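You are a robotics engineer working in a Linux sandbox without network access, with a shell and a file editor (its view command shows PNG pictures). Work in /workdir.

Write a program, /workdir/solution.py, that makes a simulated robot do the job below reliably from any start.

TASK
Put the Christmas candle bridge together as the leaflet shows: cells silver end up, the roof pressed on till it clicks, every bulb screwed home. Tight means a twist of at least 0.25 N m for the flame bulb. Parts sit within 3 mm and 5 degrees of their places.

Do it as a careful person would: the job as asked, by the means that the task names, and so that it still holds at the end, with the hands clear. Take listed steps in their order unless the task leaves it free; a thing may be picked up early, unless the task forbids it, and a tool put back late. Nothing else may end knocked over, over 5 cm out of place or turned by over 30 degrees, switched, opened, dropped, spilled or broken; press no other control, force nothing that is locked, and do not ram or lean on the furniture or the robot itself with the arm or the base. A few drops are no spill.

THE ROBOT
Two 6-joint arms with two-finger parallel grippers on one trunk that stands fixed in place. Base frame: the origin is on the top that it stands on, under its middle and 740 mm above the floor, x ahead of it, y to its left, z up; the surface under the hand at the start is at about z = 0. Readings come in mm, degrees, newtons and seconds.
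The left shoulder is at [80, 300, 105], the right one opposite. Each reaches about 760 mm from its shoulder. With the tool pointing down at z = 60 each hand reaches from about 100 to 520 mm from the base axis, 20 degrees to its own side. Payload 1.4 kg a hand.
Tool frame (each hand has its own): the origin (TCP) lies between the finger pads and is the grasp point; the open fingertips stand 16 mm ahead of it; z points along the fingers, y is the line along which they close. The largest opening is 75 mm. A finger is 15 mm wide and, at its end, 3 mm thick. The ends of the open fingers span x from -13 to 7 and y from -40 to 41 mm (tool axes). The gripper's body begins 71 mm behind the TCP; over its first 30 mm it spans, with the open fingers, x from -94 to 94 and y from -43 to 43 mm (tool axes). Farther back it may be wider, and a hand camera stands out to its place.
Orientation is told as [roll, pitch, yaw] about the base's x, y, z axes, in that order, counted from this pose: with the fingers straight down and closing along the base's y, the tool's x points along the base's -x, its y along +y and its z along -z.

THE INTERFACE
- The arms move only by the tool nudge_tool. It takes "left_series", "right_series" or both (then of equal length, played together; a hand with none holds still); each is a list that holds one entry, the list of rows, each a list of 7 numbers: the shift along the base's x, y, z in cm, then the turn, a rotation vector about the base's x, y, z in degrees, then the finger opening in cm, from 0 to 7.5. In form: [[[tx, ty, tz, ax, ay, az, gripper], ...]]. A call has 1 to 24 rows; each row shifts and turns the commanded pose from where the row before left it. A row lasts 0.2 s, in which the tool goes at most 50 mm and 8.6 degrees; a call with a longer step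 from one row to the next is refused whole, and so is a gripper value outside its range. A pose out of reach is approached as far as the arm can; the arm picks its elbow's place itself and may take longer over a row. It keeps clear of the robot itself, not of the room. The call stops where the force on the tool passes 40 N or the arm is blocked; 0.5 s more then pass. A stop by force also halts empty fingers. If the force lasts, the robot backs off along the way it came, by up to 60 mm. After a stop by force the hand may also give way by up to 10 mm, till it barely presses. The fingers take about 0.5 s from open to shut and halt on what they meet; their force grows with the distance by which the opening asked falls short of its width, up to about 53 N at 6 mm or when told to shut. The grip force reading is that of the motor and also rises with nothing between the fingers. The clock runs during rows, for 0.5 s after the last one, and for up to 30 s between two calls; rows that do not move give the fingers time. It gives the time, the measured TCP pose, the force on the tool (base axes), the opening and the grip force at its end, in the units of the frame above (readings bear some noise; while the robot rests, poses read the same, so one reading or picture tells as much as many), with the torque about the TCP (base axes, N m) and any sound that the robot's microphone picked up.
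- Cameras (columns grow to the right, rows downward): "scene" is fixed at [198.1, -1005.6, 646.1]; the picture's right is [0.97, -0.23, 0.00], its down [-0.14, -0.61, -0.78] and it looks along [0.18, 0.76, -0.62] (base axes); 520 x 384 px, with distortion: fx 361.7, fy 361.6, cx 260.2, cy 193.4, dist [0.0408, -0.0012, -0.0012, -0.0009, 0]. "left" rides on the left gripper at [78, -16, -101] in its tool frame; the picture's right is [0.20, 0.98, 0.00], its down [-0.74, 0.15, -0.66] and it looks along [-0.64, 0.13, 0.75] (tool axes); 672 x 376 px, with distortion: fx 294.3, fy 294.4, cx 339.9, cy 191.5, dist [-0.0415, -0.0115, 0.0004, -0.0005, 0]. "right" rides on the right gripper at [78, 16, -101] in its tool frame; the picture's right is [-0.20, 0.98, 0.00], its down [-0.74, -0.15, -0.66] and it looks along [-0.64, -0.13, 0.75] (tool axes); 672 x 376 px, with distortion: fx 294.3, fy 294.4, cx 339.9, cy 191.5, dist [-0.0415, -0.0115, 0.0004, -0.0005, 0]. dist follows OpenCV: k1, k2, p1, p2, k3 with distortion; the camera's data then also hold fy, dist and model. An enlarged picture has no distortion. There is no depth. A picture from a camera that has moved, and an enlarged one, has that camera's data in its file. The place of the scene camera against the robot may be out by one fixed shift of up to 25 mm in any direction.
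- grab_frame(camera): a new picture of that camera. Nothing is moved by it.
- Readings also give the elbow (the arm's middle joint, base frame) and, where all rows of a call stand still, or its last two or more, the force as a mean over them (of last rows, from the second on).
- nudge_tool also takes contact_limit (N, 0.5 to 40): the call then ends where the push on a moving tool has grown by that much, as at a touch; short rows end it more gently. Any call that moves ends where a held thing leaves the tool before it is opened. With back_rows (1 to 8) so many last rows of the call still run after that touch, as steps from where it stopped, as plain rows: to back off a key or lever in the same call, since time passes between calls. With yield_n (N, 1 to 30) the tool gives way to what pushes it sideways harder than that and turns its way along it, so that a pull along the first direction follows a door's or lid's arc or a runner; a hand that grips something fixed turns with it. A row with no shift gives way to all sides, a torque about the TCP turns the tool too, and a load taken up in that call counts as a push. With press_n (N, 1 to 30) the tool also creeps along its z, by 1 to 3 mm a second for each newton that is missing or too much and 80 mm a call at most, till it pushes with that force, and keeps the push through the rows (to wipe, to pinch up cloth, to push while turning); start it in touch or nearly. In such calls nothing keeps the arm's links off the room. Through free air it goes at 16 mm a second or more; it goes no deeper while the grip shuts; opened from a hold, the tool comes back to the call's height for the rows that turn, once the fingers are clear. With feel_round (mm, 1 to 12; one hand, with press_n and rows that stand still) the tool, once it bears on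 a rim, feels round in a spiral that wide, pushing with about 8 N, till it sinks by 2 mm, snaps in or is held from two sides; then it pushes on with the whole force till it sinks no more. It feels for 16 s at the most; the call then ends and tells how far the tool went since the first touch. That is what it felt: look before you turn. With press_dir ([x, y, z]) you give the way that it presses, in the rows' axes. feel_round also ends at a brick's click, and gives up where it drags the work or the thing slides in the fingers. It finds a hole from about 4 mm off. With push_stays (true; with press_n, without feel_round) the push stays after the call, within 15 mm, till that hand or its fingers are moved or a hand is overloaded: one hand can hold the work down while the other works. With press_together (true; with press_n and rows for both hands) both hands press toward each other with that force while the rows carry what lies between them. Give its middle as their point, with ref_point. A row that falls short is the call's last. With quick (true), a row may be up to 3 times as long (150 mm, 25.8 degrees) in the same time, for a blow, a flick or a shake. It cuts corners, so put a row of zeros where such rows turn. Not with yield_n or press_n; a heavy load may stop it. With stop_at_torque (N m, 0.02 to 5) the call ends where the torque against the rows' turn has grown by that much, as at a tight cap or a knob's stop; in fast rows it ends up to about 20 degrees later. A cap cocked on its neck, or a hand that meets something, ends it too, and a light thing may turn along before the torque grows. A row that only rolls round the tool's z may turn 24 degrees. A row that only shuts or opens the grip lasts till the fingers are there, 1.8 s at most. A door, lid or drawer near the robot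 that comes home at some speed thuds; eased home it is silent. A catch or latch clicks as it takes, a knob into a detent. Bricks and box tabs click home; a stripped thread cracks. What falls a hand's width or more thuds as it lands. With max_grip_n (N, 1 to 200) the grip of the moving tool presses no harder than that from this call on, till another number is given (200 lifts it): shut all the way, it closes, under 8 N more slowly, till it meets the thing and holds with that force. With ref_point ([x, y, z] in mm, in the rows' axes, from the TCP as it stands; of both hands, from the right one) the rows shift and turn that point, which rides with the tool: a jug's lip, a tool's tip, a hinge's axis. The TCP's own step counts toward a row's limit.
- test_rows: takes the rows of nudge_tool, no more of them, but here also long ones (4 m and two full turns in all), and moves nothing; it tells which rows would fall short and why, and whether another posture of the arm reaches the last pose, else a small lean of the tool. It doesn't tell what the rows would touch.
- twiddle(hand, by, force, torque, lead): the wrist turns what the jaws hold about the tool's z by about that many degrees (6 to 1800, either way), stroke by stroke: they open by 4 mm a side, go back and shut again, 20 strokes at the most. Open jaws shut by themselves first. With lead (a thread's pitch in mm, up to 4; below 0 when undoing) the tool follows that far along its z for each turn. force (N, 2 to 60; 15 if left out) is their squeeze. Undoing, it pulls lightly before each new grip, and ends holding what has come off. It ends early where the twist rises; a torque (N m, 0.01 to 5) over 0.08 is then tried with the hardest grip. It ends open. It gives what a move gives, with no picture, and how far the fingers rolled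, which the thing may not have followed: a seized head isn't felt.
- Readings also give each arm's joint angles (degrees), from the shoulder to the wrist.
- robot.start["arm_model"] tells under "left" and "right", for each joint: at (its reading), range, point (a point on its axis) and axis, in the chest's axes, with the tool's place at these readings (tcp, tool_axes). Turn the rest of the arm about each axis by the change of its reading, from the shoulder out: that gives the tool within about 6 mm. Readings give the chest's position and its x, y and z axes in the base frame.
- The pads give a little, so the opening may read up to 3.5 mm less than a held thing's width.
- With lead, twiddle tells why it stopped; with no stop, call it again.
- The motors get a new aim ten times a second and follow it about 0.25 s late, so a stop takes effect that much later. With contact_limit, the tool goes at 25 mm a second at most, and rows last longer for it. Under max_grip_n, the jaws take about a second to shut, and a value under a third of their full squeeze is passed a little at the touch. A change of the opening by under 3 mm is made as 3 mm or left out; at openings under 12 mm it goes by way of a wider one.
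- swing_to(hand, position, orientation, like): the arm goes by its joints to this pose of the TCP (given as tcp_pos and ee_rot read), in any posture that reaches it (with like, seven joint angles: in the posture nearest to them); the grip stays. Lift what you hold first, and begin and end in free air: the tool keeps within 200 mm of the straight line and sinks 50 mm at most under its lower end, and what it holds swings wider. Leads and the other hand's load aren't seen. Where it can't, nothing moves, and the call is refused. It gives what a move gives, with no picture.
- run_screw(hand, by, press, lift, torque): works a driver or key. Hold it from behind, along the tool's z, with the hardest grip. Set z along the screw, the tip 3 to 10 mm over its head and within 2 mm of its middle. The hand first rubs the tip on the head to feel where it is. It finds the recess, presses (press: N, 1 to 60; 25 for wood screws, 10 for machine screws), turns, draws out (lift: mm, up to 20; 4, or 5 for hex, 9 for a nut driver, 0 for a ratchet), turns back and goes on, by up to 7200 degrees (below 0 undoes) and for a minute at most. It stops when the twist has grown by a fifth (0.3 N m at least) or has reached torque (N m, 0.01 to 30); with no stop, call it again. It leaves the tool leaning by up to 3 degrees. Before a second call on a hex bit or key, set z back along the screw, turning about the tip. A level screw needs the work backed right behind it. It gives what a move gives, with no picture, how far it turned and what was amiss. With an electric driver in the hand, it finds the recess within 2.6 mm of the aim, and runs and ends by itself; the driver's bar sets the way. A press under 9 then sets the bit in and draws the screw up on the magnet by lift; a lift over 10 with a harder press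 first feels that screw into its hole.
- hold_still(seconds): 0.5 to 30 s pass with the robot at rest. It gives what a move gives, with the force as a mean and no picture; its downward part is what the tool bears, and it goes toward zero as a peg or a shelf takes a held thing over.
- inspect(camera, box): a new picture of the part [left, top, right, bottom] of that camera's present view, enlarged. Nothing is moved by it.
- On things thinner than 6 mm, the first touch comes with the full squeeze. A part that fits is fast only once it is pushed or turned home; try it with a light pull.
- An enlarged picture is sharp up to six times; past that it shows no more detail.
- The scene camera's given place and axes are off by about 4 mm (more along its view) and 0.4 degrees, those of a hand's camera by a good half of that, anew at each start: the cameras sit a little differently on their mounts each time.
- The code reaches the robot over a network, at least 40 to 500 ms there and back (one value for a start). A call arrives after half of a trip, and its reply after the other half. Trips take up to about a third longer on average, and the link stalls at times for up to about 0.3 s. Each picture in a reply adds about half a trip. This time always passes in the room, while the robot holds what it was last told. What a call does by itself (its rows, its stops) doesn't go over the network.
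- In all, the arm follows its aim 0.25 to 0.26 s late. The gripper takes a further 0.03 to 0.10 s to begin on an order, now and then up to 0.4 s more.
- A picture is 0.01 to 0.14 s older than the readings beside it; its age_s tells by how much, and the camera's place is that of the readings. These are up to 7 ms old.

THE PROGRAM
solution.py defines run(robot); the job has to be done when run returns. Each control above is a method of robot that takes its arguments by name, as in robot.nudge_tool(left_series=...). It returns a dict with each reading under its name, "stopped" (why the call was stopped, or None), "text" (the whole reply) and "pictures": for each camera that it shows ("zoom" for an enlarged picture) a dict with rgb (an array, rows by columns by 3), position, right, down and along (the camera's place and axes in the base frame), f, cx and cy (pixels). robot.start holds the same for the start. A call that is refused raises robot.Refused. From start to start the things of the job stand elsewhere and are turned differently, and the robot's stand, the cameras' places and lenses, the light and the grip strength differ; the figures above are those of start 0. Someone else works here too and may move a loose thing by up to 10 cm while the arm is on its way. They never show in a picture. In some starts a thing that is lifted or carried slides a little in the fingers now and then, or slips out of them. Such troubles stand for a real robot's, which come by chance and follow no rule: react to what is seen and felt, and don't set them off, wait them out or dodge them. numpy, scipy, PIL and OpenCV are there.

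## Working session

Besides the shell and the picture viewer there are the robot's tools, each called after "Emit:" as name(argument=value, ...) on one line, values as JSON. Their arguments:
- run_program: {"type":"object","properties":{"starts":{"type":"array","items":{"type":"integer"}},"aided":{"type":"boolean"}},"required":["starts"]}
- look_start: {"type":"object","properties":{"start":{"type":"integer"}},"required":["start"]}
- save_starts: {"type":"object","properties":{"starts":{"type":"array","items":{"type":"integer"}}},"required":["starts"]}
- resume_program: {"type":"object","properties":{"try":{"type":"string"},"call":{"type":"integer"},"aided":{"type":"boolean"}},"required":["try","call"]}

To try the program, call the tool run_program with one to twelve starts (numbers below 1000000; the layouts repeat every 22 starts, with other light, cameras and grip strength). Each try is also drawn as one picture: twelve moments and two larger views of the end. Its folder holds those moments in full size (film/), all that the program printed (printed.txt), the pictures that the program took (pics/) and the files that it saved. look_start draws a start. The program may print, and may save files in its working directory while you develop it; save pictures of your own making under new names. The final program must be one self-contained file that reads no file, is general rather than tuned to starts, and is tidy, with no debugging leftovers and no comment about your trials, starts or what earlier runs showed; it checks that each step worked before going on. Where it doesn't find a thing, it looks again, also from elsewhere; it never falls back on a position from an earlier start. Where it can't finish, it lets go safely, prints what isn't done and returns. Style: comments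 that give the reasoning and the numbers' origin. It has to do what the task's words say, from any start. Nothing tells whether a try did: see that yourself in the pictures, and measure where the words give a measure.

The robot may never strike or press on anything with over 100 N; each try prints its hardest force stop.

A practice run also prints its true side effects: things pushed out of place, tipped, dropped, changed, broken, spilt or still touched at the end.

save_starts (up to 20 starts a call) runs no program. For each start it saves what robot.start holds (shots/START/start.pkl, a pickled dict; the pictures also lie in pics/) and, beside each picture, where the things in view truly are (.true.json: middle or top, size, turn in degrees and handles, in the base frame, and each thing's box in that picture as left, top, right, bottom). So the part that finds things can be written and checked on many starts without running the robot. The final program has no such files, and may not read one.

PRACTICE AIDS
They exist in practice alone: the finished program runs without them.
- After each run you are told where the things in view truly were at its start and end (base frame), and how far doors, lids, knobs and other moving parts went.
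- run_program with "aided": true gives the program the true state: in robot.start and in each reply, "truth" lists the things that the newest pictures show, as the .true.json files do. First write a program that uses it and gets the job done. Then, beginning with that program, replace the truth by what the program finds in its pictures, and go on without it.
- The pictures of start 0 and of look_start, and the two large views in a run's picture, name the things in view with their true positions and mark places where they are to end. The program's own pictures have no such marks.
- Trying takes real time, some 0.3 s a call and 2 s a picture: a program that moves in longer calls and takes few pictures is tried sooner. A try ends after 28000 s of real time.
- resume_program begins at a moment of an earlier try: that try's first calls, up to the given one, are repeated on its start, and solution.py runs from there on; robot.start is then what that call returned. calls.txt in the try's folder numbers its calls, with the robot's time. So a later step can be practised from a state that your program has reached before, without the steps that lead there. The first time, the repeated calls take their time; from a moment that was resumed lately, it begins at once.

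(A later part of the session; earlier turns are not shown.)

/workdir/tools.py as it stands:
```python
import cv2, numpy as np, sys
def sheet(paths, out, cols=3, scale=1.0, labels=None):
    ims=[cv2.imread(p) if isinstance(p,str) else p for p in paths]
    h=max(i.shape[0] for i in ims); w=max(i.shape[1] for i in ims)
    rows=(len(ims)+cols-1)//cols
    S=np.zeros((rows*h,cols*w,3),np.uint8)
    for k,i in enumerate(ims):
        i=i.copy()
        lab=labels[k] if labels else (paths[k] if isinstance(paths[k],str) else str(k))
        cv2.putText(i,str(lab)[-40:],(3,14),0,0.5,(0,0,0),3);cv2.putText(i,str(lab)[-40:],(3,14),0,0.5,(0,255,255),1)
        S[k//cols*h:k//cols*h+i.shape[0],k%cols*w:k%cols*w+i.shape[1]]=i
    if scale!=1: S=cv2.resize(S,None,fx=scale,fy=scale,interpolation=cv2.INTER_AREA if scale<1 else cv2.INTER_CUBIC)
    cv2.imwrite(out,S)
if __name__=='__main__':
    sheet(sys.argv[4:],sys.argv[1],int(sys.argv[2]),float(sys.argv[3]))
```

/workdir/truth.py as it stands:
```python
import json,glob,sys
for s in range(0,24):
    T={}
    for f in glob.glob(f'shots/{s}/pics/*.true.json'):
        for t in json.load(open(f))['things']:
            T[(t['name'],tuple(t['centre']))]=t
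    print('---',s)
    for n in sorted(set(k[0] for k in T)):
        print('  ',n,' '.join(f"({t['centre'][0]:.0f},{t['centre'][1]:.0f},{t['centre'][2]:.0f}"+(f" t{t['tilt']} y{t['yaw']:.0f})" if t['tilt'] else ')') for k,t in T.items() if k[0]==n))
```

View /workdir/tmp/a.png

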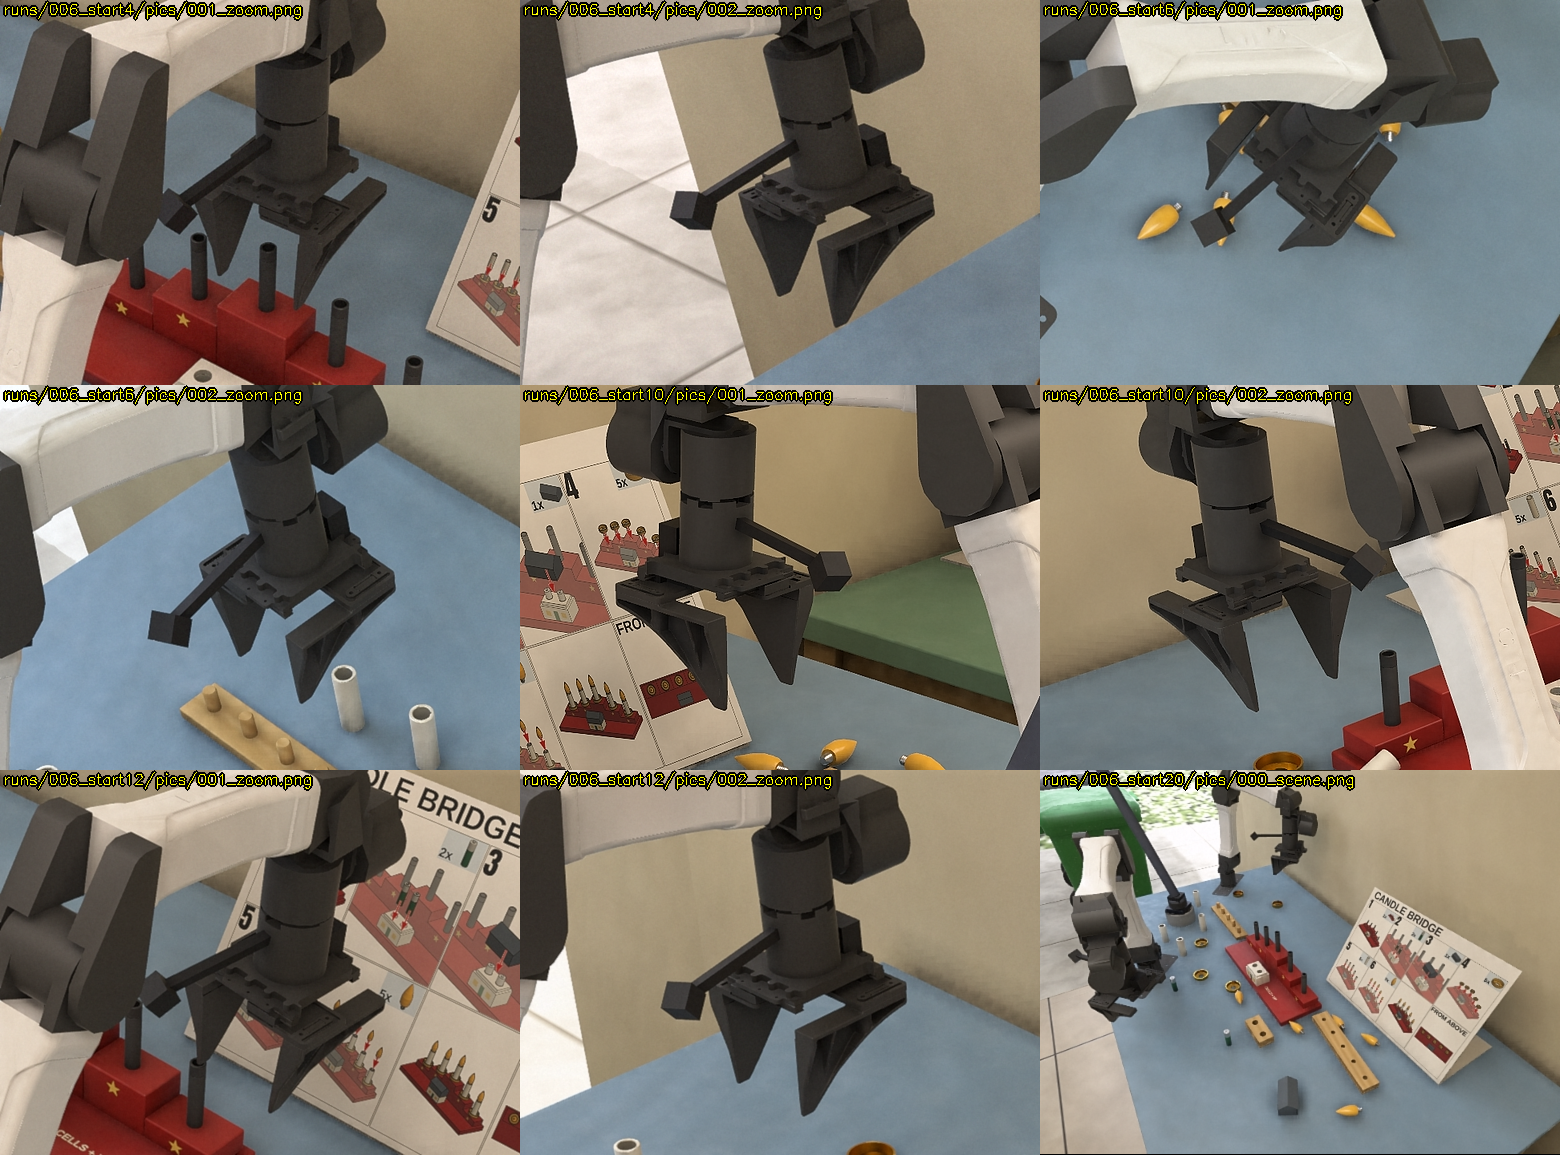

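View /workdir/tmp/b.png

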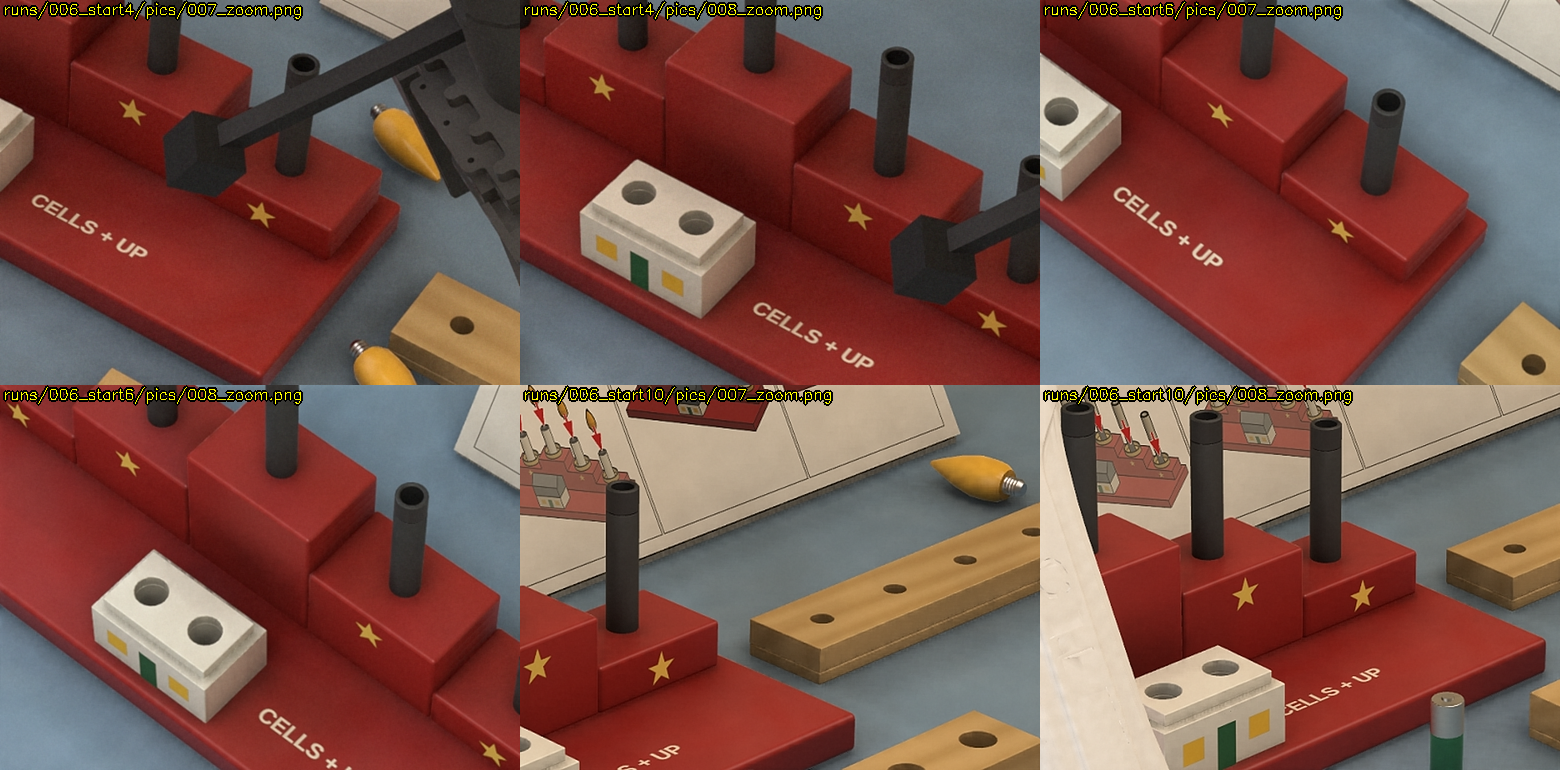

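```bash
cd /workdir; python3 -c "
import pickle,numpy as np
for i in list(range(0,26)):
    s=pickle.load(open(f'shots/{i}/start.pkl','rb')); p=s['pictures']
    print(i,np.round(s['left_tcp_pos']).astype(int),np.round(s['left_ee_rot']).astype(int),np.round(s['right_tcp_pos']).astype(int),np.round(s['right_ee_rot']).astype(int),'|',p['scene']['position'].astype(int),p['scene']['f'],p['left']['f'],p['right']['f'],p['right']['rgb'].shape[:2],p['scene']['rgb'].shape[:2])
for i in (0,1,2,3,22):
    s=pickle.load(open(f'shots/{i}/start.pkl','rb')); p=s['pictures']
    for h in ('left','right'):
        m=s['arm_model'][h]; R=np.array(m['tool_axes']); c=p[h]
        print(i,h,(R@(c['position']-s[h+'_tcp_pos'])).round(1),(R@c['right']).round(3),(R@c['along']).round(3),c['dist'],c['cx'],c['cy'])
"
cat > kin.py <<'E'
import numpy as np, pickle
from scipy.spatial.transform import Rotation as Ro
def zero(s,h):
    m=s['arm_model'][h]; P=np.array(m['point']); A=np.array(m['axis']); q=np.radians(m['at'])
    T=np.eye(4); out=[]
    for i in range(7):
        if i==2: continue
        out.append((T[:3,:3]@P[i]+T[:3,3],T[:3,:3]@A[i]))
        R=Ro.from_rotvec(-q[i]*A[i]/np.linalg.norm(A[i])).as_matrix(); M=np.eye(4); M[:3,:3]=R; M[:3,3]=P[i]-R@P[i]; T=T@M
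    return out, T[:3,:3]@m['tcp']+T[:3,3], T[:3,:3]@np.array(m['tool_axes']).T
if __name__=='__main__':
  for i in (0,6):
    s=pickle.load(open(f'shots/{i}/start.pkl','rb'))
    for h in ('left','right'):
        o,t,R=zero(s,h)
        print(h,' ; '.join(f'{p.round(1)} {a.round(2)}' for p,a in o),t.round(1),R.round(3).tolist())
E
python3 kin.py
```

```text
0 [399 297 131] [0 0 0] [ 400 -295  131] [ 1  0 -1] | [  198 -1005   646] 361.7 294.3 294.3 (376, 672) (384, 520)
1 [399 296 130] [0 0 0] [ 399 -298  131] [0 0 0] | [ -54 -315 1155] 428.5 294.3 294.3 (376, 672) (384, 520)
2 [400 296 130] [0 0 0] [ 399 -298  131] [0 0 0] | [-304  762 1210] 509.5 294.3 294.3 (376, 672) (384, 520)
3 [184 526 133] [0 1 0] [ 399 -297  131] [0 0 0] | [-371 -545 1157] 509.5 294.3 294.3 (376, 672) (384, 520)
4 [399 296 120] [0 0 0] [ 400 -299  131] [0 0 0] | [-297 -777  864] 408.2 294.3 294.3 (376, 672) (384, 520)
5 [400 297 130] [0 0 0] [ 400 -295  131] [ 1  0 -1] | [-122 -985  748] 405.2 294.3 294.3 (376, 672) (384, 520)
6 [399 297 120] [0 0 0] [ 235 -495  130] [ 0  1 -1] | [-132 -489 1017] 384.3 294.3 294.3 (376, 672) (384, 520)
7 [400 297 117] [0 0 0] [ 399 -299  131] [0 0 0] | [-418 -881  739] 378.5 294.3 294.3 (376, 672) (384, 520)
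8 [400 296 130] [0 0 0] [ 400 -296  131] [0 0 0] | [ -546 -1692  1501] 509.5 294.3 294.3 (376, 672) (384, 520)
9 [399 296 120] [0 0 0] [ 400 -298  131] [0 0 0] | [ -211 -1259  1554] 509.5 294.3 294.3 (376, 672) (384, 520)
10 [399 296 123] [0 0 0] [ 399 -297  131] [0 0 0] | [-672  957  732] 509.5 294.3 294.3 (376, 672) (384, 520)
11 [400 296 118] [-1  0  0] [ 399 -299  131] [0 0 0] | [ -246 -1269   946] 509.5 294.3 294.3 (376, 672) (384, 520)
12 [399 296 131] [0 0 0] [ 399 -297  131] [0 0 0] | [-477 -940  962] 509.5 294.3 294.3 (376, 672) (384, 520)
13 [399 297 130] [0 0 0] [ 158 -540  131] [ 0  0 -1] | [ -567 -1280  1401] 509.5 294.3 294.3 (376, 672) (384, 520)
14 [399 296 130] [-1  0  0] [ 400 -297  131] [0 0 0] | [-141 -756  774] 430.8 294.3 294.3 (376, 672) (384, 520)
15 [399 297 130] [0 0 0] [ 400 -298  131] [0 0 0] | [ -732 -1993  1279] 509.5 294.3 294.3 (376, 672) (384, 520)
16 [400 296 121] [-1  0  0] [ 399 -296  130] [0 0 0] | [-21 677 906] 406.3 294.3 294.3 (376, 672) (384, 520)
17 [400 297 132] [0 0 0] [ 400 -294  132] [ 1 -1 -1] | [-472 -754  697] 366.0 294.3 294.3 (376, 672) (384, 520)
18 [400 297 133] [0 0 0] [ 398 -297  132] [0 0 0] | [-249  208 1423] 509.5 294.3 294.3 (376, 672) (384, 520)
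19 [399 296 130] [0 0 0] [ 400 -297  131] [0 0 0] | [ 149 -935  474] 468.6 294.3 294.3 (376, 672) (384, 520)
20 [301 242 130] [0 0 0] [ 158 -537  131] [ 0  0 -1] | [  694 -1033   737] 371.9 294.3 294.3 (376, 672) (384, 520)
21 [397 296 132] [0 0 0] [ 400 -298  130] [0 0 0] | [  -54 -1071   773] 362.5 294.3 294.3 (376, 672) (384, 520)
22 [399 297 131] [0 0 1] [ 400 -295  131] [ 1  0 -1] | [ -126 -1053  1574] 509.5 294.3 294.3 (376, 672) (384, 520)
23 [399 296 130] [-1  0  0] [ 399 -298  131] [0 0 0] | [-355 -896  690] 388.1 294.3 294.3 (376, 672) (384, 520)
24 [400 296 130] [0 0 0] [ 399 -298  131] [0 0 0] | [-163 -494 1040] 451.8 294.3 294.3 (376, 672) (384, 520)
25 [184 527 133] [0 1 0] [ 399 -297  131] [0 0 0] | [  79  322 1121] 325.8 294.3 294.3 (376, 672) (384, 520)
0 left [  77.8  -16.4 -101.1] [0.203 0.979 0.001] [-0.643  0.133  0.754] [-0.0415 -0.0115  0.0004 -0.0005  0.    ] 339.9 191.5
0 right [  77.2   16.7 -100.2] [-0.203  0.979  0.   ] [-0.643 -0.134  0.754] [-0.0415 -0.0115  0.0004 -0.0005  0.    ] 339.9 191.5
1 left [  78.4  -16.6 -101.1] [0.202 0.979 0.   ] [-0.643  0.133  0.754] [-0.0415 -0.0115  0.0004 -0.0005  0.    ] 339.9 191.5
1 right [  77.9   15.  -100.2] [-0.204  0.979 -0.   ] [-0.643 -0.134  0.754] [-0.0415 -0.0115  0.0004 -0.0005  0.    ] 339.9 191.5
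2 left [  77.8  -15.9 -101.1] [ 0.202  0.979 -0.   ] [-0.643  0.133  0.754] [-0.0415 -0.0115  0.0004 -0.0005  0.    ] 339.9 191.5
2 right [  78.6   17.5 -100. ] [-0.204  0.979  0.   ] [-0.643 -0.134  0.754] [-0.0415 -0.0115  0.0004 -0.0005  0.    ] 339.9 191.5
3 left [  78.4  -16.  -100.9] [ 0.203  0.979 -0.001] [-0.644  0.134  0.753] [-0.0415 -0.0115  0.0004 -0.0005  0.    ] 339.9 191.5
3 right [  78.6   15.8 -100.2] [-0.202  0.979 -0.001] [-0.644 -0.132  0.753] [-0.0415 -0.0115  0.0004 -0.0005  0.    ] 339.9 191.5
22 left [  77.6  -16.1 -101.4] [0.202 0.979 0.001] [-0.644  0.132  0.753] [-0.0415 -0.0115  0.0004 -0.0005  0.    ] 339.9 191.5
22 right [ 78.2  17.4 -99.8] [-0.203  0.979  0.   ] [-0.644 -0.134  0.753] [-0.0415 -0.0115  0.0004 -0.0005  0.    ] 339.9 191.5
left [ 60.  300.  -40.9] [ 0.  0. -1.] ; [ 80. 300.   0.] [0. 1. 0.] ; [ 80. 300. 264.] [ 0.  1. -0.] ; [ 20.1 300.  509. ] [0. 1. 0.] ; [-19.4 300.  583. ] [-1.  0.  0.] ; [ 20.  264.7 582.9] [-0.  1. -0.] [ 64.1 133.8 582.9] [[1.0, 0.0, 0.0], [-0.0, 0.0, -1.0], [-0.0, 1.0, 0.0]]
right [  60.  -300.   -40.9] [0. 0. 1.] ; [  80. -300.    0.] [-0.  1.  0.] ; [  80. -300.  264.] [-0.  1. -0.] ; [  19.9 -300.   509. ] [-0.  1. -0.] ; [ -19.6 -300.   583. ] [1. 0. 0.] ; [  19.9 -264.7  583.1] [-0.  1. -0.] [  63.9 -133.6  583.1] [[1.0, 0.0, -0.0], [0.0, -0.0, 1.0], [0.0, -1.0, -0.0]]
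left [ 60.  300.  -40.9] [ 0.  0. -1.] ; [ 80. 300.   0.] [-0.  1.  0.] ; [ 80.  300.  264.1] [-0.  1.  0.] ; [ 20.  299.9 509.1] [-0.  1.  0.] ; [-19.4 300.  583.1] [-1. -0. -0.] ; [ 20.1 264.7 583. ] [-0.  1. -0.] [ 64.1 133.7 583. ] [[1.0, -0.0, 0.0], [0.0, -0.0, -1.0], [0.0, 1.0, 0.0]]
right [  60.  -300.   -40.9] [0. 0. 1.] ; [  80. -300.    0.] [0. 1. 0.] ; [  80.  -300.   264.1] [0. 1. 0.] ; [  20. -300.  509.] [0. 1. 0.] ; [ -19.5 -299.9  583. ] [ 1. -0.  0.] ; [  20.  -264.6  583. ] [ 0.  1. -0.] [  64.  -133.6  583. ] [[1.0, 0.0, 0.0], [-0.0, -0.0, 1.0], [-0.0, -1.0, -0.0]]
```

```bash
cd /workdir
python3 - <<'E'
import cv2,json,numpy as np
from tools import sheet
ims=[]
for f in ('runs/006_start6/pics/005_zoom.png','runs/006_start6/pics/008_zoom.png'):
    im=cv2.resize(cv2.imread(f),None,fx=1.5,fy=1.5,interpolation=cv2.INTER_CUBIC); ims.append(im)
sheet(ims,'tmp/a.png',2)
E
ls runs/006_start6/pics/
```

```text
000_left.json
000_left.png
000_right.json
000_right.png
000_scene.json
000_scene.png
001_zoom.json
001_zoom.png
002_zoom.json
002_zoom.png
005_scene.json
005_scene.png
006_zoom.json
006_zoom.png
007_zoom.json
007_zoom.png
008_zoom.json
008_zoom.png
009_zoom.json
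009_zoom.png[ WARN:0@0.011] global loadsave.cpp:275 findDecoder imread_('runs/006_start6/pics/005_zoom.png'): can't open/read file: check file path/integrity
Traceback (most recent call last):
  File "<stdin>", line 5, in <module>
cv2.error: OpenCV(4.12.0) /io/opencv/modules/imgproc/src/resize.cpp:4208: error: (-215:Assertion failed) !ssize.empty() in function 'resize'
```

```bash
cd /workdir; python3 - <<'E'
import cv2,json,numpy as np
from tools import sheet
ims=[]
for f in ('006','007','008','009'):
    im=cv2.resize(cv2.imread(f'runs/006_start6/pics/{f}_zoom.png'),None,fx=1.5,fy=1.5,interpolation=cv2.INTER_CUBIC); ims.append(im)
sheet(ims,'tmp/a.png',2); print(ims[0].shape)
E
```

```text
(578, 780, 3)
```

View /workdir/tmp/a.png

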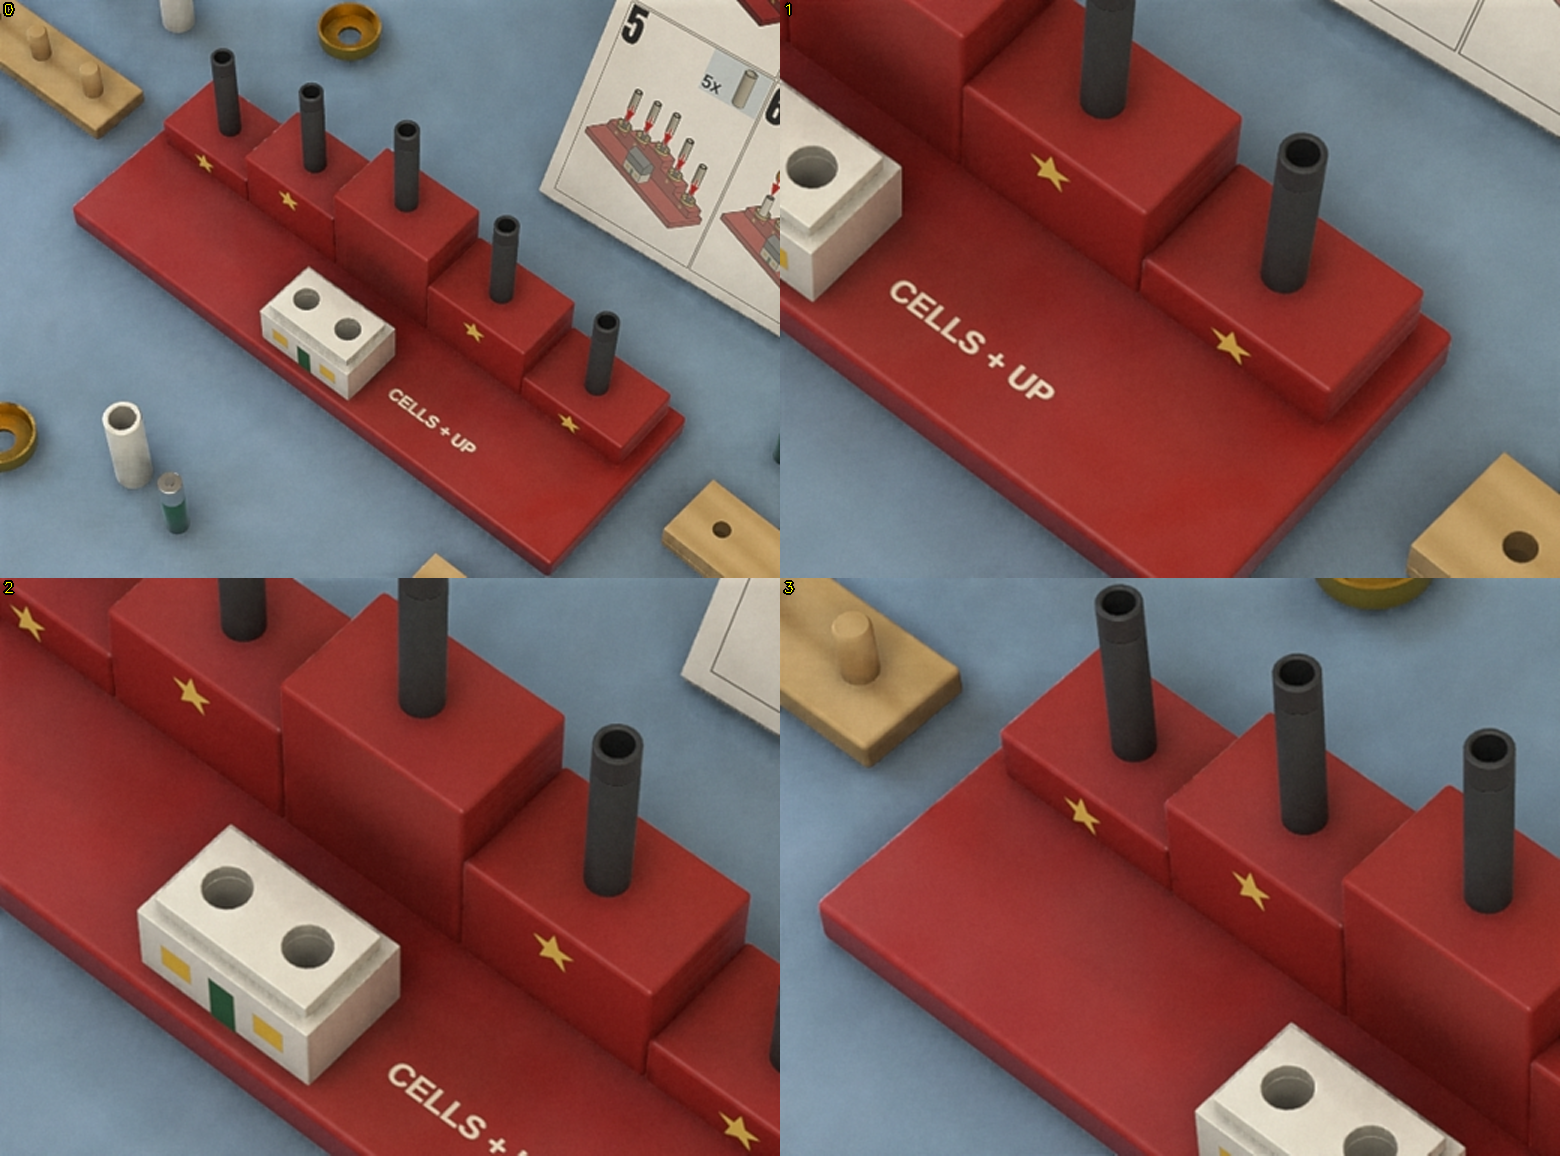

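```bash
cd /workdir; cat > tmp/fit0.py <<'E'
import json,numpy as np
from scipy.optimize import least_squares
C=[json.load(open(f'runs/006_start6/pics/{f}_zoom.json')) for f in ('006','007','008','009')]
names=dict(x=410,y=-60,a=0,hb=14,xf=-90,xb=30,L=180,p=70,h0=70,dh=20,lp=64,sw=25,cx=-65,cl=30,cw=17,ch=40,ll=27,lw=14,lh=46,hy=14)
def pts(P):
    g=type('P',(),P); H=lambda k:g.h0-g.dh*abs(k)
    o=[(0,(75,208),(g.xf,g.L,g.hb)),(0,(550,563),(g.xf,-g.L,g.hb)),(0,(684,417),(g.xb,-g.L,g.hb)),(0,(76,221),(g.xf,g.L,0)),(0,(549,574),(g.xf,-g.L,0)),(3,(822,902),(g.xf,g.L,g.hb)),(3,(824,928),(g.xf,g.L,0))]
    for k,u in zip((2,1,0,-1,-2),[(223,57),(311,92),(407,130),(506,225),(606,321)]): o.append((0,u,(0,k*g.p,H(k)+g.lp)))
    for k,u in zip((2,1,0,-1,-2),[(230,127),(315,163),(406,201),(501,293),(598,385)]): o.append((0,u,(0,k*g.p,H(k))))
    o+=[(2,(283,686),(-g.sw,g.p/2,H(0))),(2,(462,812),(-g.sw,-g.p/2,H(0))),(2,(564,716),(g.sw,-g.p/2,H(0))),(2,(384,594),(g.sw,g.p/2,H(0))),(2,(461,938),(-g.sw,-g.p/2,g.hb)),
    (2,(650,994),(-g.sw,-1.5*g.p,H(1))),(2,(750,895),(g.sw,-1.5*g.p,H(1))),(2,(645,1072),(-g.sw,-1.5*g.p,g.hb)),(1,(1330,390),(-g.sw,-2.5*g.p,H(2))),(1,(1423,293),(g.sw,-2.5*g.p,H(2))),(1,(1327,422),(-g.sw,-2.5*g.p,g.hb)),
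    (2,(153,892),(g.cx-g.lw,g.ll,g.lh)),(2,(231,824),(g.cx+g.lw,g.ll,g.lh)),(2,(381,936),(g.cx+g.lw,-g.ll,g.lh)),(2,(305,1007),(g.cx-g.lw,-g.ll,g.lh)),
    (2,(227,887),(g.cx,g.hy,g.lh)),(2,(307,946),(g.cx,-g.hy,g.lh)),(2,(138,911),(g.cx-g.cw,g.cl,g.ch)),(2,(400,952),(g.cx+g.cw,-g.cl,g.ch)),(2,(307,1037),(g.cx-g.cw,-g.cl,g.ch)),(2,(309,1085),(g.cx-g.cw,-g.cl,g.hb)),(2,(142,960),(g.cx-g.cw,g.cl,g.hb))]
    return o
def res(v):
    P=dict(zip(names,v)); r=[]
    for i,u,X in pts(P):
        c=C[i]; a=P['a']; W=np.array([P['x']+np.cos(a)*X[0]-np.sin(a)*X[1],P['y']+np.sin(a)*X[0]+np.cos(a)*X[1],X[2]])-c['position']
        z=W@c['along']; u=(np.array(u)-[780*(i%2),578*(i//2)])/1.5
        r+=[c['cx']+c['f']*(W@c['right'])/z-u[0],c['cy']+c['f']*(W@c['down'])/z-u[1]]
    return r
s=least_squares(res,list(names.values())); print({k:round(v,2) for k,v in zip(names,s.x.tolist())},np.std(s.fun))
E
python3 tmp/fit0.py
```

```text
{'x': 408.89, 'y': -38.52, 'a': -0.0, 'hb': 14.57, 'xf': -96.7, 'xb': 27.4, 'L': 187.34, 'p': 71.46, 'h0': 82.43, 'dh': 23.99, 'lp': 66.4, 'sw': 22.64, 'cx': -70.63, 'cl': 33.94, 'cw': 20.29, 'ch': 40.38, 'll': 30.18, 'lw': 16.72, 'lh': 48.95, 'hy': 15.89} 1.041624214582829
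```

```bash
mkdir -p /workdir/src; cd /workdir; cat > src/a_base.py <<'E'
import math

import cv2
import numpy as np
from scipy.optimize import least_squares

cv2.setNumThreads(1)
HANDS = ("left", "right")
EX, EY, EZ = np.eye(3)
DEG = math.pi / 180


# ---------------------------------------------------------------- geometry (mm, radians)

def rot(v):
    return cv2.Rodrigues(np.asarray(v, float))[0]


def rotvec(R):
    """The rotation vector of R; written out because OpenCV rounds tiny turns to nothing."""
    v = np.array([R[2, 1] - R[1, 2], R[0, 2] - R[2, 0], R[1, 0] - R[0, 1]]) / 2
    s, c = np.linalg.norm(v), (np.trace(R) - 1) / 2
    if c < -0.9:
        return cv2.Rodrigues(np.ascontiguousarray(R))[0].ravel()
    return v * (math.atan2(s, c) / s if s > 1e-9 else 1.0)


def pose(p=(0, 0, 0), R=None):
    T = np.eye(4)
    T[:3, 3] = p
    if R is not None:
        T[:3, :3] = R
    return T


def inv(T):
    return pose(-T[:3, :3].T @ T[:3, 3], T[:3, :3].T)


def apply(T, X):
    return np.asarray(X, float) @ T[:3, :3].T + T[:3, 3]


def unit(v):
    v = np.asarray(v, float)
    return v / max(np.linalg.norm(v), 1e-12)


def norm(v):
    return float(np.linalg.norm(v))


def angle(a, b):
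    return math.atan2(norm(np.cross(a, b)), float(np.dot(a, b)))


def wrap(a):
    return (a + math.pi) % (2 * math.pi) - math.pi


def turn_between(a, b):
    """The smallest rotation that takes direction a to direction b."""
    n = np.cross(a, b)
    if norm(n) < 1e-9:
        n = np.cross(a, EX if abs(a[0]) < 0.9 else EY)
    return rot(unit(n) * angle(a, b))


def shifted(T, d):
    return pose(T[:3, 3] + d, T[:3, :3])


def turned(T, v, about):
    """T turned by the rotation vector v about a point."""
    R = rot(v)
    return pose(about + R @ (T[:3, 3] - about), R @ T[:3, :3])


def gap(A, B):
    """The shift and the rotation vector that lead from pose A to pose B."""
    return B[:3, 3] - A[:3, 3], rotvec(B[:3, :3] @ A[:3, :3].T)


def blend(A, B, s):
    d, w = gap(A, B)
    return pose(A[:3, 3] + s * d, rot(s * w) @ A[:3, :3])


DOWN = np.diag([-1.0, 1.0, -1.0])


def tool_axes(heading, lean=0.0, side=0.0):
    """Tool axes: the camera looks toward `heading`, and the fingers lean that way from straight down."""
    return rot(EZ * heading) @ rot(EX * side) @ rot(-EY * lean) @ DOWN


def read_pose(reply, hand):
    roll, pitch, yaw = np.radians(reply[hand + "_ee_rot"])
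    return pose(reply[hand + "_tcp_pos"], rot(EZ * yaw) @ rot(EY * pitch) @ rot(EX * roll) @ DOWN)


# ---------------------------------------------------------------- kinematics

class Chain:
    """One arm's kinematics. The link lengths are those of robot.start["arm_model"] folded back to zero angles."""
    SHOULDER, UPPER, FORE, WRIST, REACH, OFFSET = 20.0, 264.0, (-60.0, 245.0), 74.0, 166.3, 44.0

    def __init__(self, start, hand):
        model = start["arm_model"][hand]
        self.sign = 1.0 if hand == "right" else -1.0
        self.foot = np.array([*model["point"][0][:2], start["chest position"][2]]).round()
        self.limits = np.radians(np.delete(np.array(model["range"], float), 2, axis=0))

    def frames(self, q):
        """Tool pose, and a point on and the direction of each joint axis."""
        s = self.sign
        out = np.array([math.cos(s * q[0]), math.sin(s * q[0]), 0.0])
        n = np.array([-out[1], out[0], 0.0])

        def tipped(a):
            return out * math.sin(a) + EZ * math.cos(a), out * math.cos(a) - EZ * math.sin(a)

        shoulder = self.foot + self.SHOULDER * out
        elbow = shoulder + self.UPPER * tipped(q[1])[0]
        u, v = tipped(q[1] + q[2])
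        wrist = elbow + self.FORE[1] * u + self.FORE[0] * v
        u, v = tipped(q[1] + q[2] + q[3])
        centre = wrist + self.WRIST * u
        z = u * math.sin(q[4]) + s * n * math.cos(q[4])
        w = np.array([z[1] * v[2] - z[2] * v[1], z[2] * v[0] - z[0] * v[2], z[0] * v[1] - z[1] * v[0]])
        c6, s6 = math.cos(q[5]), s * math.sin(q[5])
        x, y = v * c6 + w * s6, w * c6 - v * s6
        T = np.eye(4)
        T[:3, 0], T[:3, 1], T[:3, 2], T[:3, 3] = x, y, z, centre + self.REACH * z + self.OFFSET * x
        return (T, np.array([self.foot, shoulder, elbow, wrist, centre, centre]),
                np.array([s * EZ, n, n, n, s * v, s * z]))

    def forward(self, q):
        return self.frames(q)[0]

    def inverse(self, T):
        """Joint angles with the elbow up, or None where the wrist cannot get there; limits are not checked."""
        s = self.sign
        x, z = T[:3, 0], T[:3, 2]
        centre = T[:3, 3] - self.REACH * z - self.OFFSET * x - self.foot
        q1 = math.atan2(centre[1], centre[0])
        c, d = math.cos(q1), math.sin(q1)
        z_out, z_n = z[0] * c + z[1] * d, -z[0] * d + z[1] * c
        pitch = math.atan2(z_out, z[2]) % (2 * math.pi)
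        q5 = math.atan2(math.hypot(z_out, z[2]), s * z_n)
        r = math.hypot(centre[0], centre[1]) - self.WRIST * math.sin(pitch) - self.SHOULDER
        h = centre[2] - self.WRIST * math.cos(pitch)
        fore = math.hypot(*self.FORE)
        bend = (r * r + h * h - self.UPPER ** 2 - fore ** 2) / (2 * self.UPPER * fore)
        if abs(bend) > 1:
            return None
        bend = math.acos(bend)
        q2 = math.atan2(r, h) - math.atan2(fore * math.sin(bend), self.UPPER + fore * math.cos(bend))
        q3 = bend - math.atan2(*self.FORE)
        v = (c * math.cos(pitch), d * math.cos(pitch), -math.sin(pitch))
        q6 = s * math.atan2(-(T[0, 1] * v[0] + T[1, 1] * v[1] + T[2, 1] * v[2]), x[0] * v[0] + x[1] * v[1] + x[2] * v[2])
        return np.array([s * q1, q2, q3, wrap(pitch - q2 - q3), q5, q6])


def joints(reply, hand):
    return np.radians(np.delete(np.array(reply[hand + "_joint angles"], float), 2))
E
cat > tmp/t1.py <<'E'
import sys,pickle; sys.path.insert(0,'src')
from a_base import *
for i in (0,3,6,13,20):
    s=pickle.load(open(f'shots/{i}/start.pkl','rb'))
    for h in HANDS:
        c=Chain(s,h); q=joints(s,h); T=c.forward(q); d,w=gap(T,read_pose(s,h))
        print(i,h,d.round(2),np.degrees(w).round(2),np.degrees(c.inverse(read_pose(s,h))-q).round(2),np.degrees(q).round())
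        T,P,A=c.frames(q); m=s['arm_model'][h]
        assert np.abs(np.delete(np.array(m['axis']),2,0)-A).max()<0.01
E
python3 tmp/t1.py
```

```text
0 left [-0.31 -0.15 -0.06] [ 0.01  0.09 -0.1 ] [ 0.04  0.02  0.    0.07  0.01 -0.06] [ 0. 25. 73. 82. 90.  1.]
0 right [-0.12 -0.51 -0.31] [-0.01  0.08 -0.1 ] [-0.08  0.04  0.02  0.02  0.01  0.02] [ 0. 25. 73. 82. 89.  1.]
3 left [-0.19  0.09  0.06] [0.02 0.06 0.  ] [-0.01  0.01 -0.01  0.02  0.06 -0.01] [-53.   3. 100.  78.  90. -53.]
3 right [ 0.3  -0.08 -0.04] [-0.  -0.   0.1] [ 0.    0.07 -0.09  0.02  0.   -0.1 ] [ 0. 25. 73. 82. 90.  1.]
6 left [-0.08 -0.23  0.46] [ 0.   -0.01 -0.1 ] [ 0.05 -0.02 -0.08  0.09  0.   -0.05] [ 0. 25. 76. 79. 90.  1.]
6 right [ 0.23  0.26 -0.19] [ 0.01 -0.02 -0.  ] [ 0.06 -0.01  0.05 -0.05 -0.02  0.06] [-42.   5.  98.  77.  90. -41.]
13 left [ 0.14 -0.2   0.17] [-0.1 -0.  -0. ] [-0.01  0.03 -0.09  0.05 -0.1  -0.01] [ 0. 25. 73. 82. 90.  1.]
13 right [-0.19 -0.01  0.23] [-0.07 -0.02  0.  ] [-0.02 -0.08  0.03 -0.02  0.02 -0.03] [-59.   1. 102.  76.  90. -58.]
20 left [0.34 0.05 0.06] [ 0.05 -0.1   0.  ] [ 0.01 -0.01 -0.02 -0.06  0.07  0.01] [11.  4. 99. 76. 90. 11.]
20 right [ 0.03 -0.03 -0.17] [ 0.03 -0.02 -0.  ] [-0.02  0.02  0.01 -0.02 -0.03 -0.01] [-59.   1. 102.  77.  90. -58.]
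```

```bash
cd /workdir; cat > build.sh <<'E'
#!/bin/bash
# usage: build.sh file... -> solution.py
cat "$@" > /workdir/solution.py; python3 -m py_compile /workdir/solution.py
E
chmod +x build.sh
cat > tmp/collect.py <<'E'

import pickle
PTS=np.array([[0,40,16],[0,-40,16],[-94,60,-71],[-94,-60,-71],[15,65,-71],[15,-65,-71],[95,30,-90],[95,-30,-90],[-94,60,-110],[-94,-60,-110],[-44,0,-200],[-45,50,-25],[-45,-50,-25]],float)
def run(robot):
    st={'r':robot.start}; ch={h:Chain(robot.start,h) for h in HANDS}; log=[]
    def rows(h,Ts,g):
        out=[]
        for A,B in zip(Ts,Ts[1:]):
            d,w=gap(A,B); out.append([*(d/10),*np.degrees(w),g])
        for i in range(0,len(out),24):
            st['r']=robot.nudge_tool(**{h+'_series':[out[i:i+24]]})
            if st['r']['stopped']: print('STOP',st['r']['stopped'])
    def jpath(h,q0,q1):
        for n in range(1,200):
            Ts=[ch[h].forward(q0+(q1-q0)*s) for s in np.linspace(0,1,n+1)]
            if all(norm(gap(A,B)[0])<48 and norm(gap(A,B)[1])<8.4*DEG for A,B in zip(Ts,Ts[1:])): return Ts
    def clear(T):
        P=apply(T,PTS)
        return not np.any((P[:,2]<105)|((P[:,0]>270)&(P[:,2]<190))|((P[:,0]>480)&(P[:,2]<340))|(P[:,0]>620)|((P[:,0]<130)&(abs(P[:,1])<120)))
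    def go(h,q,g=7.5): rows(h,jpath(h,joints(st['r'],h),q),g)
    def snap(h,tag):
        p=robot.grab_frame(camera=h)['pictures'][h]
        log.append(dict(hand=h,tag=tag,pic=p,r={k:v for k,v in st['r'].items() if k!='pictures'}))
    for h in HANDS:
        T=read_pose(st['r'],h); q=joints(st['r'],h); out=rot(EZ*ch[h].sign*q[0])
        Ts=[pose(T[:3,3]+[0,0,12*i],rot(out@-EY*3.2*i*DEG)@T[:3,:3]) for i in range(11)]
        rows(h,Ts,7.5)
        go(h,np.radians([-50,-10,85,75,90,0]))
    q=robot.grab_frame(camera='scene')['pictures']['scene']
    rgb=q['rgb'].astype(int); m=((rgb[...,0]>1.9*rgb[...,1])&(rgb[...,0]>80)&(rgb[...,0]>1.9*rgb[...,2])&(abs(rgb[...,1]-rgb[...,2])<15))
    m=cv2.morphologyEx(m.astype(np.uint8),cv2.MORPH_CLOSE,np.ones((3,3),np.uint8))
    n,l,s,c=cv2.connectedComponentsWithStats(m); i=1+np.argmax(s[1:,4]); u,v=c[i]
    d=q['along']+q['right']*(u-q['cx'])/q['f']+q['down']*(v-q['cy'])/q['f']; X=q['position']+d*(30-q['position'][2])/d[2]
    print('bridge',X); X[2]=60
    rng=np.random.default_rng(1)
    for h in HANDS[::-1]:
        if abs(X[1]+300*ch[h].sign)>450: continue
        home=np.radians([0,-10,85,75,90,0]); go(h,home); cur=home
        for k in range(36):
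            for _ in range(100000):
                q=np.radians([rng.uniform(-30,70),rng.uniform(-50,45),rng.uniform(50,150),rng.uniform(20,85),rng.uniform(45,135),rng.uniform(-110,110)])
                T=ch[h].forward(q); s=ch[h].sign
                d=X-apply(T,[78,16*s,-101]); a=T[:3,:3]@[-.64,-.13*s,.75]; dn=T[:3,:3]@[-.74,-.15*s,-.66]
                if not 150<norm(d)<430 or angle(d,a-0.25*dn)>17*DEG or d[2]>-0.4*norm(d): continue
                if all(clear(t) for t in jpath(h,cur,q)): break
            else: print('none'); break
            go(h,q); cur=q; snap(h,'view')
            if k%6==0:
                for dv in ([3,0,0],[-6,0,0],[3,3,0],[0,-6,0]):
                    T=read_pose(st['r'],h); rows(h,[T,shifted(T,np.array(dv)*1.5)],7.5); snap(h,'small')
        go(h,np.array([*cur[:1],*home[1:]])); go(h,np.radians([-50,-10,85,75,90,0]))
    pickle.dump(dict(log=log,X=X,start=robot.start),open('log.pkl','wb'))
E
./build.sh src/a_base.py tmp/collect.py
```

```text
(no output)
```

Emit:
run_program(starts=[6,7,16])

```text
start 6: the program ran to its end; ended at 379 s after 255 calls; force stops 0; side effects: none; picture: runs/007_start6/film.png
truly, at the start (base frame, mm): drip dish middle [213.0, 450.0, 6.0], turned -1.0 degrees; candle sleeve middle [221.0, 396.0, 31.0], turned -154.0 degrees; drip dish middle [173.0, 58.0, 6.0], turned -112.0 degrees; candle sleeve middle [465.0, 291.0, 31.0], turned 160.0 degrees; drip dish middle [539.0, 110.0, 6.0], turned -63.0 degrees; candle sleeve middle [476.0, 207.0, 31.0], turned 107.0 degrees; drip dish middle [318.0, 248.0, 6.0], turned 131.0 degrees; candle sleeve middle [209.0, -15.0, 31.0], turned -143.0 degrees; drip dish middle [213.0, 188.0, 6.0], turned 73.0 degrees; candle sleeve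 middle [217.0, 302.0, 31.0], turned -135.0 degrees; green cell middle [201.0, -58.0, 25.0], turned 17.0 degrees; green cell middle [465.0, -294.0, 25.0], turned 86.0 degrees; flame bulb middle [356.0, -568.0, 10.0], turned -88.0 degrees; flame bulb middle [265.0, -462.0, 10.0], turned -151.0 degrees; flame bulb middle [461.0, -529.0, 10.0], turned 30.0 degrees; flame bulb middle [347.0, -416.0, 10.0], turned -125.0 degrees
truly, at the end (base frame, mm): drip dish middle [213.0, 450.0, 6.0], turned -1.0 degrees; candle sleeve middle [221.0, 396.0, 31.0], turned -154.0 degrees; drip dish middle [173.0, 58.0, 6.0], turned -112.0 degrees; candle sleeve middle [465.0, 291.0, 31.0], turned 160.0 degrees; drip dish middle [539.0, 110.0, 6.0], turned -63.0 degrees; candle sleeve middle [476.0, 207.0, 31.0], turned 107.0 degrees; drip dish middle [318.0, 248.0, 6.0], turned 131.0 degrees; candle sleeve middle [209.0, -15.0, 31.0], turned -143.0 degrees; drip dish middle [213.0, 188.0, 6.0], turned 73.0 degrees; candle sleeve middle [217.0, 302.0, 31.0], turned -135.0 degrees; green cell middle [201.0, -58.0, 25.0], turned 17.0 degrees; green cell middle [465.0, -294.0, 25.0], turned 86.0 degrees; flame bulb middle [356.0, -568.0, 10.0], turned -88.0 degrees; flame bulb middle [265.0, -462.0, 10.0], turned -151.0 degrees; flame bulb middle [461.0, -529.0, 10.0], turned 30.0 degrees; flame bulb middle [347.0, -416.0, 10.0], turned -125.0 degrees
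bridge [374.67366952 -43.0954006   30.        ]

start 7: the program ran to its end; ended at 155 s after 129 calls; force stops 0; side effects: none; picture: runs/007_start7/film.png
truly, at the start (base frame, mm): drip dish middle [262.0, 169.0, 6.0], turned -91.0 degrees; candle sleeve middle [333.0, 53.0, 31.0], turned 41.0 degrees; drip dish middle [262.0, -260.0, 6.0], turned 167.0 degrees; candle sleeve middle [249.0, 94.0, 31.0], turned -99.0 degrees; drip dish middle [146.0, 130.0, 6.0], turned 51.0 degrees; candle sleeve middle [193.0, -89.0, 31.0], turned 73.0 degrees; drip dish middle [383.0, 239.0, 6.0], turned 56.0 degrees; candle sleeve middle [459.0, 156.0, 31.0], turned -178.0 degrees; drip dish middle [262.0, -75.0, 6.0], turned -87.0 degrees; candle sleeve middle [451.0, 75.0, 31.0], turned 133.0 degrees; green cell middle [188.0, -305.0, 25.0], turned -105.0 degrees; green cell middle [154.0, -429.0, 25.0], turned -136.0 degrees; flame bulb middle [301.0, -747.0, 10.0], turned -89.0 degrees; flame bulb middle [283.0, -628.0, 10.0], turned -42.0 degrees; flame bulb middle [445.0, -686.0, 10.0], turned -131.0 degrees; flame bulb middle [335.0, -540.0, 10.0], turned -40.0 degrees
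truly, at the end (base frame, mm): drip dish middle [262.0, 169.0, 6.0], turned -91.0 degrees; candle sleeve middle [333.0, 53.0, 31.0], turned 41.0 degrees; drip dish middle [262.0, -260.0, 6.0], turned 167.0 degrees; candle sleeve middle [249.0, 94.0, 31.0], turned -99.0 degrees; drip dish middle [146.0, 130.0, 6.0], turned 51.0 degrees; candle sleeve middle [193.0, -89.0, 31.0], turned 73.0 degrees; drip dish middle [383.0, 239.0, 6.0], turned 56.0 degrees; candle sleeve middle [459.0, 156.0, 31.0], turned -178.0 degrees; candle sleeve middle [451.0, 75.0, 31.0], turned 133.0 degrees; green cell middle [188.0, -305.0, 25.0], turned -105.0 degrees; green cell middle [154.0, -429.0, 25.0], turned -136.0 degrees; flame bulb middle [301.0, -747.0, 10.0], turned -89.0 degrees; flame bulb middle [283.0, -628.0, 10.0], turned -42.0 degrees; flame bulb middle [445.0, -686.0, 10.0], turned -131.0 degrees; flame bulb middle [335.0, -540.0, 10.0], turned -40.0 degrees; flame bulb middle [387.0, -818.0, 10.0], turned 160.0 degrees
bridge [ 382.34424418 -339.68107284   30.        ]

start 16: the program ran to its end; ended at 422 s after 256 calls; force stops 0; side effects: none; picture: runs/007_start16/film.png
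truly, at the start (base frame, mm): drip dish middle [240.0, 411.0, 6.0], turned 114.0 degrees; candle sleeve middle [176.0, 257.0, 31.0], turned 26.0 degrees; candle sleeve middle [344.0, 537.0, 31.0], turned -110.0 degrees; drip dish middle [221.0, 335.0, 6.0], turned 9.0 degrees; candle sleeve middle [485.0, 408.0, 31.0], turned 107.0 degrees; drip dish middle [193.0, 120.0, 6.0], turned -81.0 degrees; candle sleeve middle [166.0, 339.0, 31.0], turned 94.0 degrees; drip dish middle [205.0, -58.0, 6.0], turned -70.0 degrees; candle sleeve middle [216.0, 79.0, 31.0], turned 152.0 degrees; green cell middle [254.0, -70.0, 25.0], turned 89.0 degrees; green cell middle [326.0, -325.0, 25.0], turned 151.0 degrees; flame bulb middle [337.0, -251.0, 10.0], turned 37.0 degrees; flame bulb middle [363.0, -497.0, 10.0], turned 114.0 degrees; flame bulb middle [247.0, -410.0, 10.0], turned -128.0 degrees; flame bulb middle [476.0, -264.0, 10.0], turned 121.0 degrees; flame bulb middle [440.0, -522.0, 10.0], turned 155.0 degrees
truly, at the end (base frame, mm): drip dish middle [240.0, 411.0, 6.0], turned 114.0 degrees; candle sleeve middle [176.0, 257.0, 31.0], turned 26.0 degrees; drip dish middle [189.0, 198.0, 6.0], turned -159.0 degrees; candle sleeve middle [344.0, 537.0, 31.0], turned -110.0 degrees; drip dish middle [221.0, 335.0, 6.0], turned 9.0 degrees; drip dish middle [193.0, 120.0, 6.0], turned -81.0 degrees; candle sleeve middle [166.0, 339.0, 31.0], turned 94.0 degrees; drip dish middle [205.0, -58.0, 6.0], turned -70.0 degrees; candle sleeve middle [216.0, 79.0, 31.0], turned 152.0 degrees; green cell middle [254.0, -70.0, 25.0], turned 89.0 degrees; green cell middle [326.0, -325.0, 25.0], turned 151.0 degrees; flame bulb middle [337.0, -251.0, 10.0], turned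 37.0 degrees; flame bulb middle [363.0, -497.0, 10.0], turned 114.0 degrees; flame bulb middle [247.0, -410.0, 10.0], turned -128.0 degrees; flame bulb middle [476.0, -264.0, 10.0], turned 121.0 degrees; flame bulb middle [440.0, -522.0, 10.0], turned 155.0 degrees
bridge [373.67276008 -70.71672107  30.        ]
```

```bash
cd /workdir; python3 - <<'E'
import pickle,cv2
from tools import sheet
ims=[]
for s in (6,7,16):
    L=[l for l in pickle.load(open(f'runs/007_start{s}/log.pkl','rb'))['log'] if l['tag']=='view']
    ims+=[cv2.cvtColor(l['pic']['rgb'],cv2.COLOR_RGB2BGR) for l in L[3::len(L)//4][:4]]
sheet(ims,'tmp/a.png',3,0.8)
E
```

```text
(no output)
```

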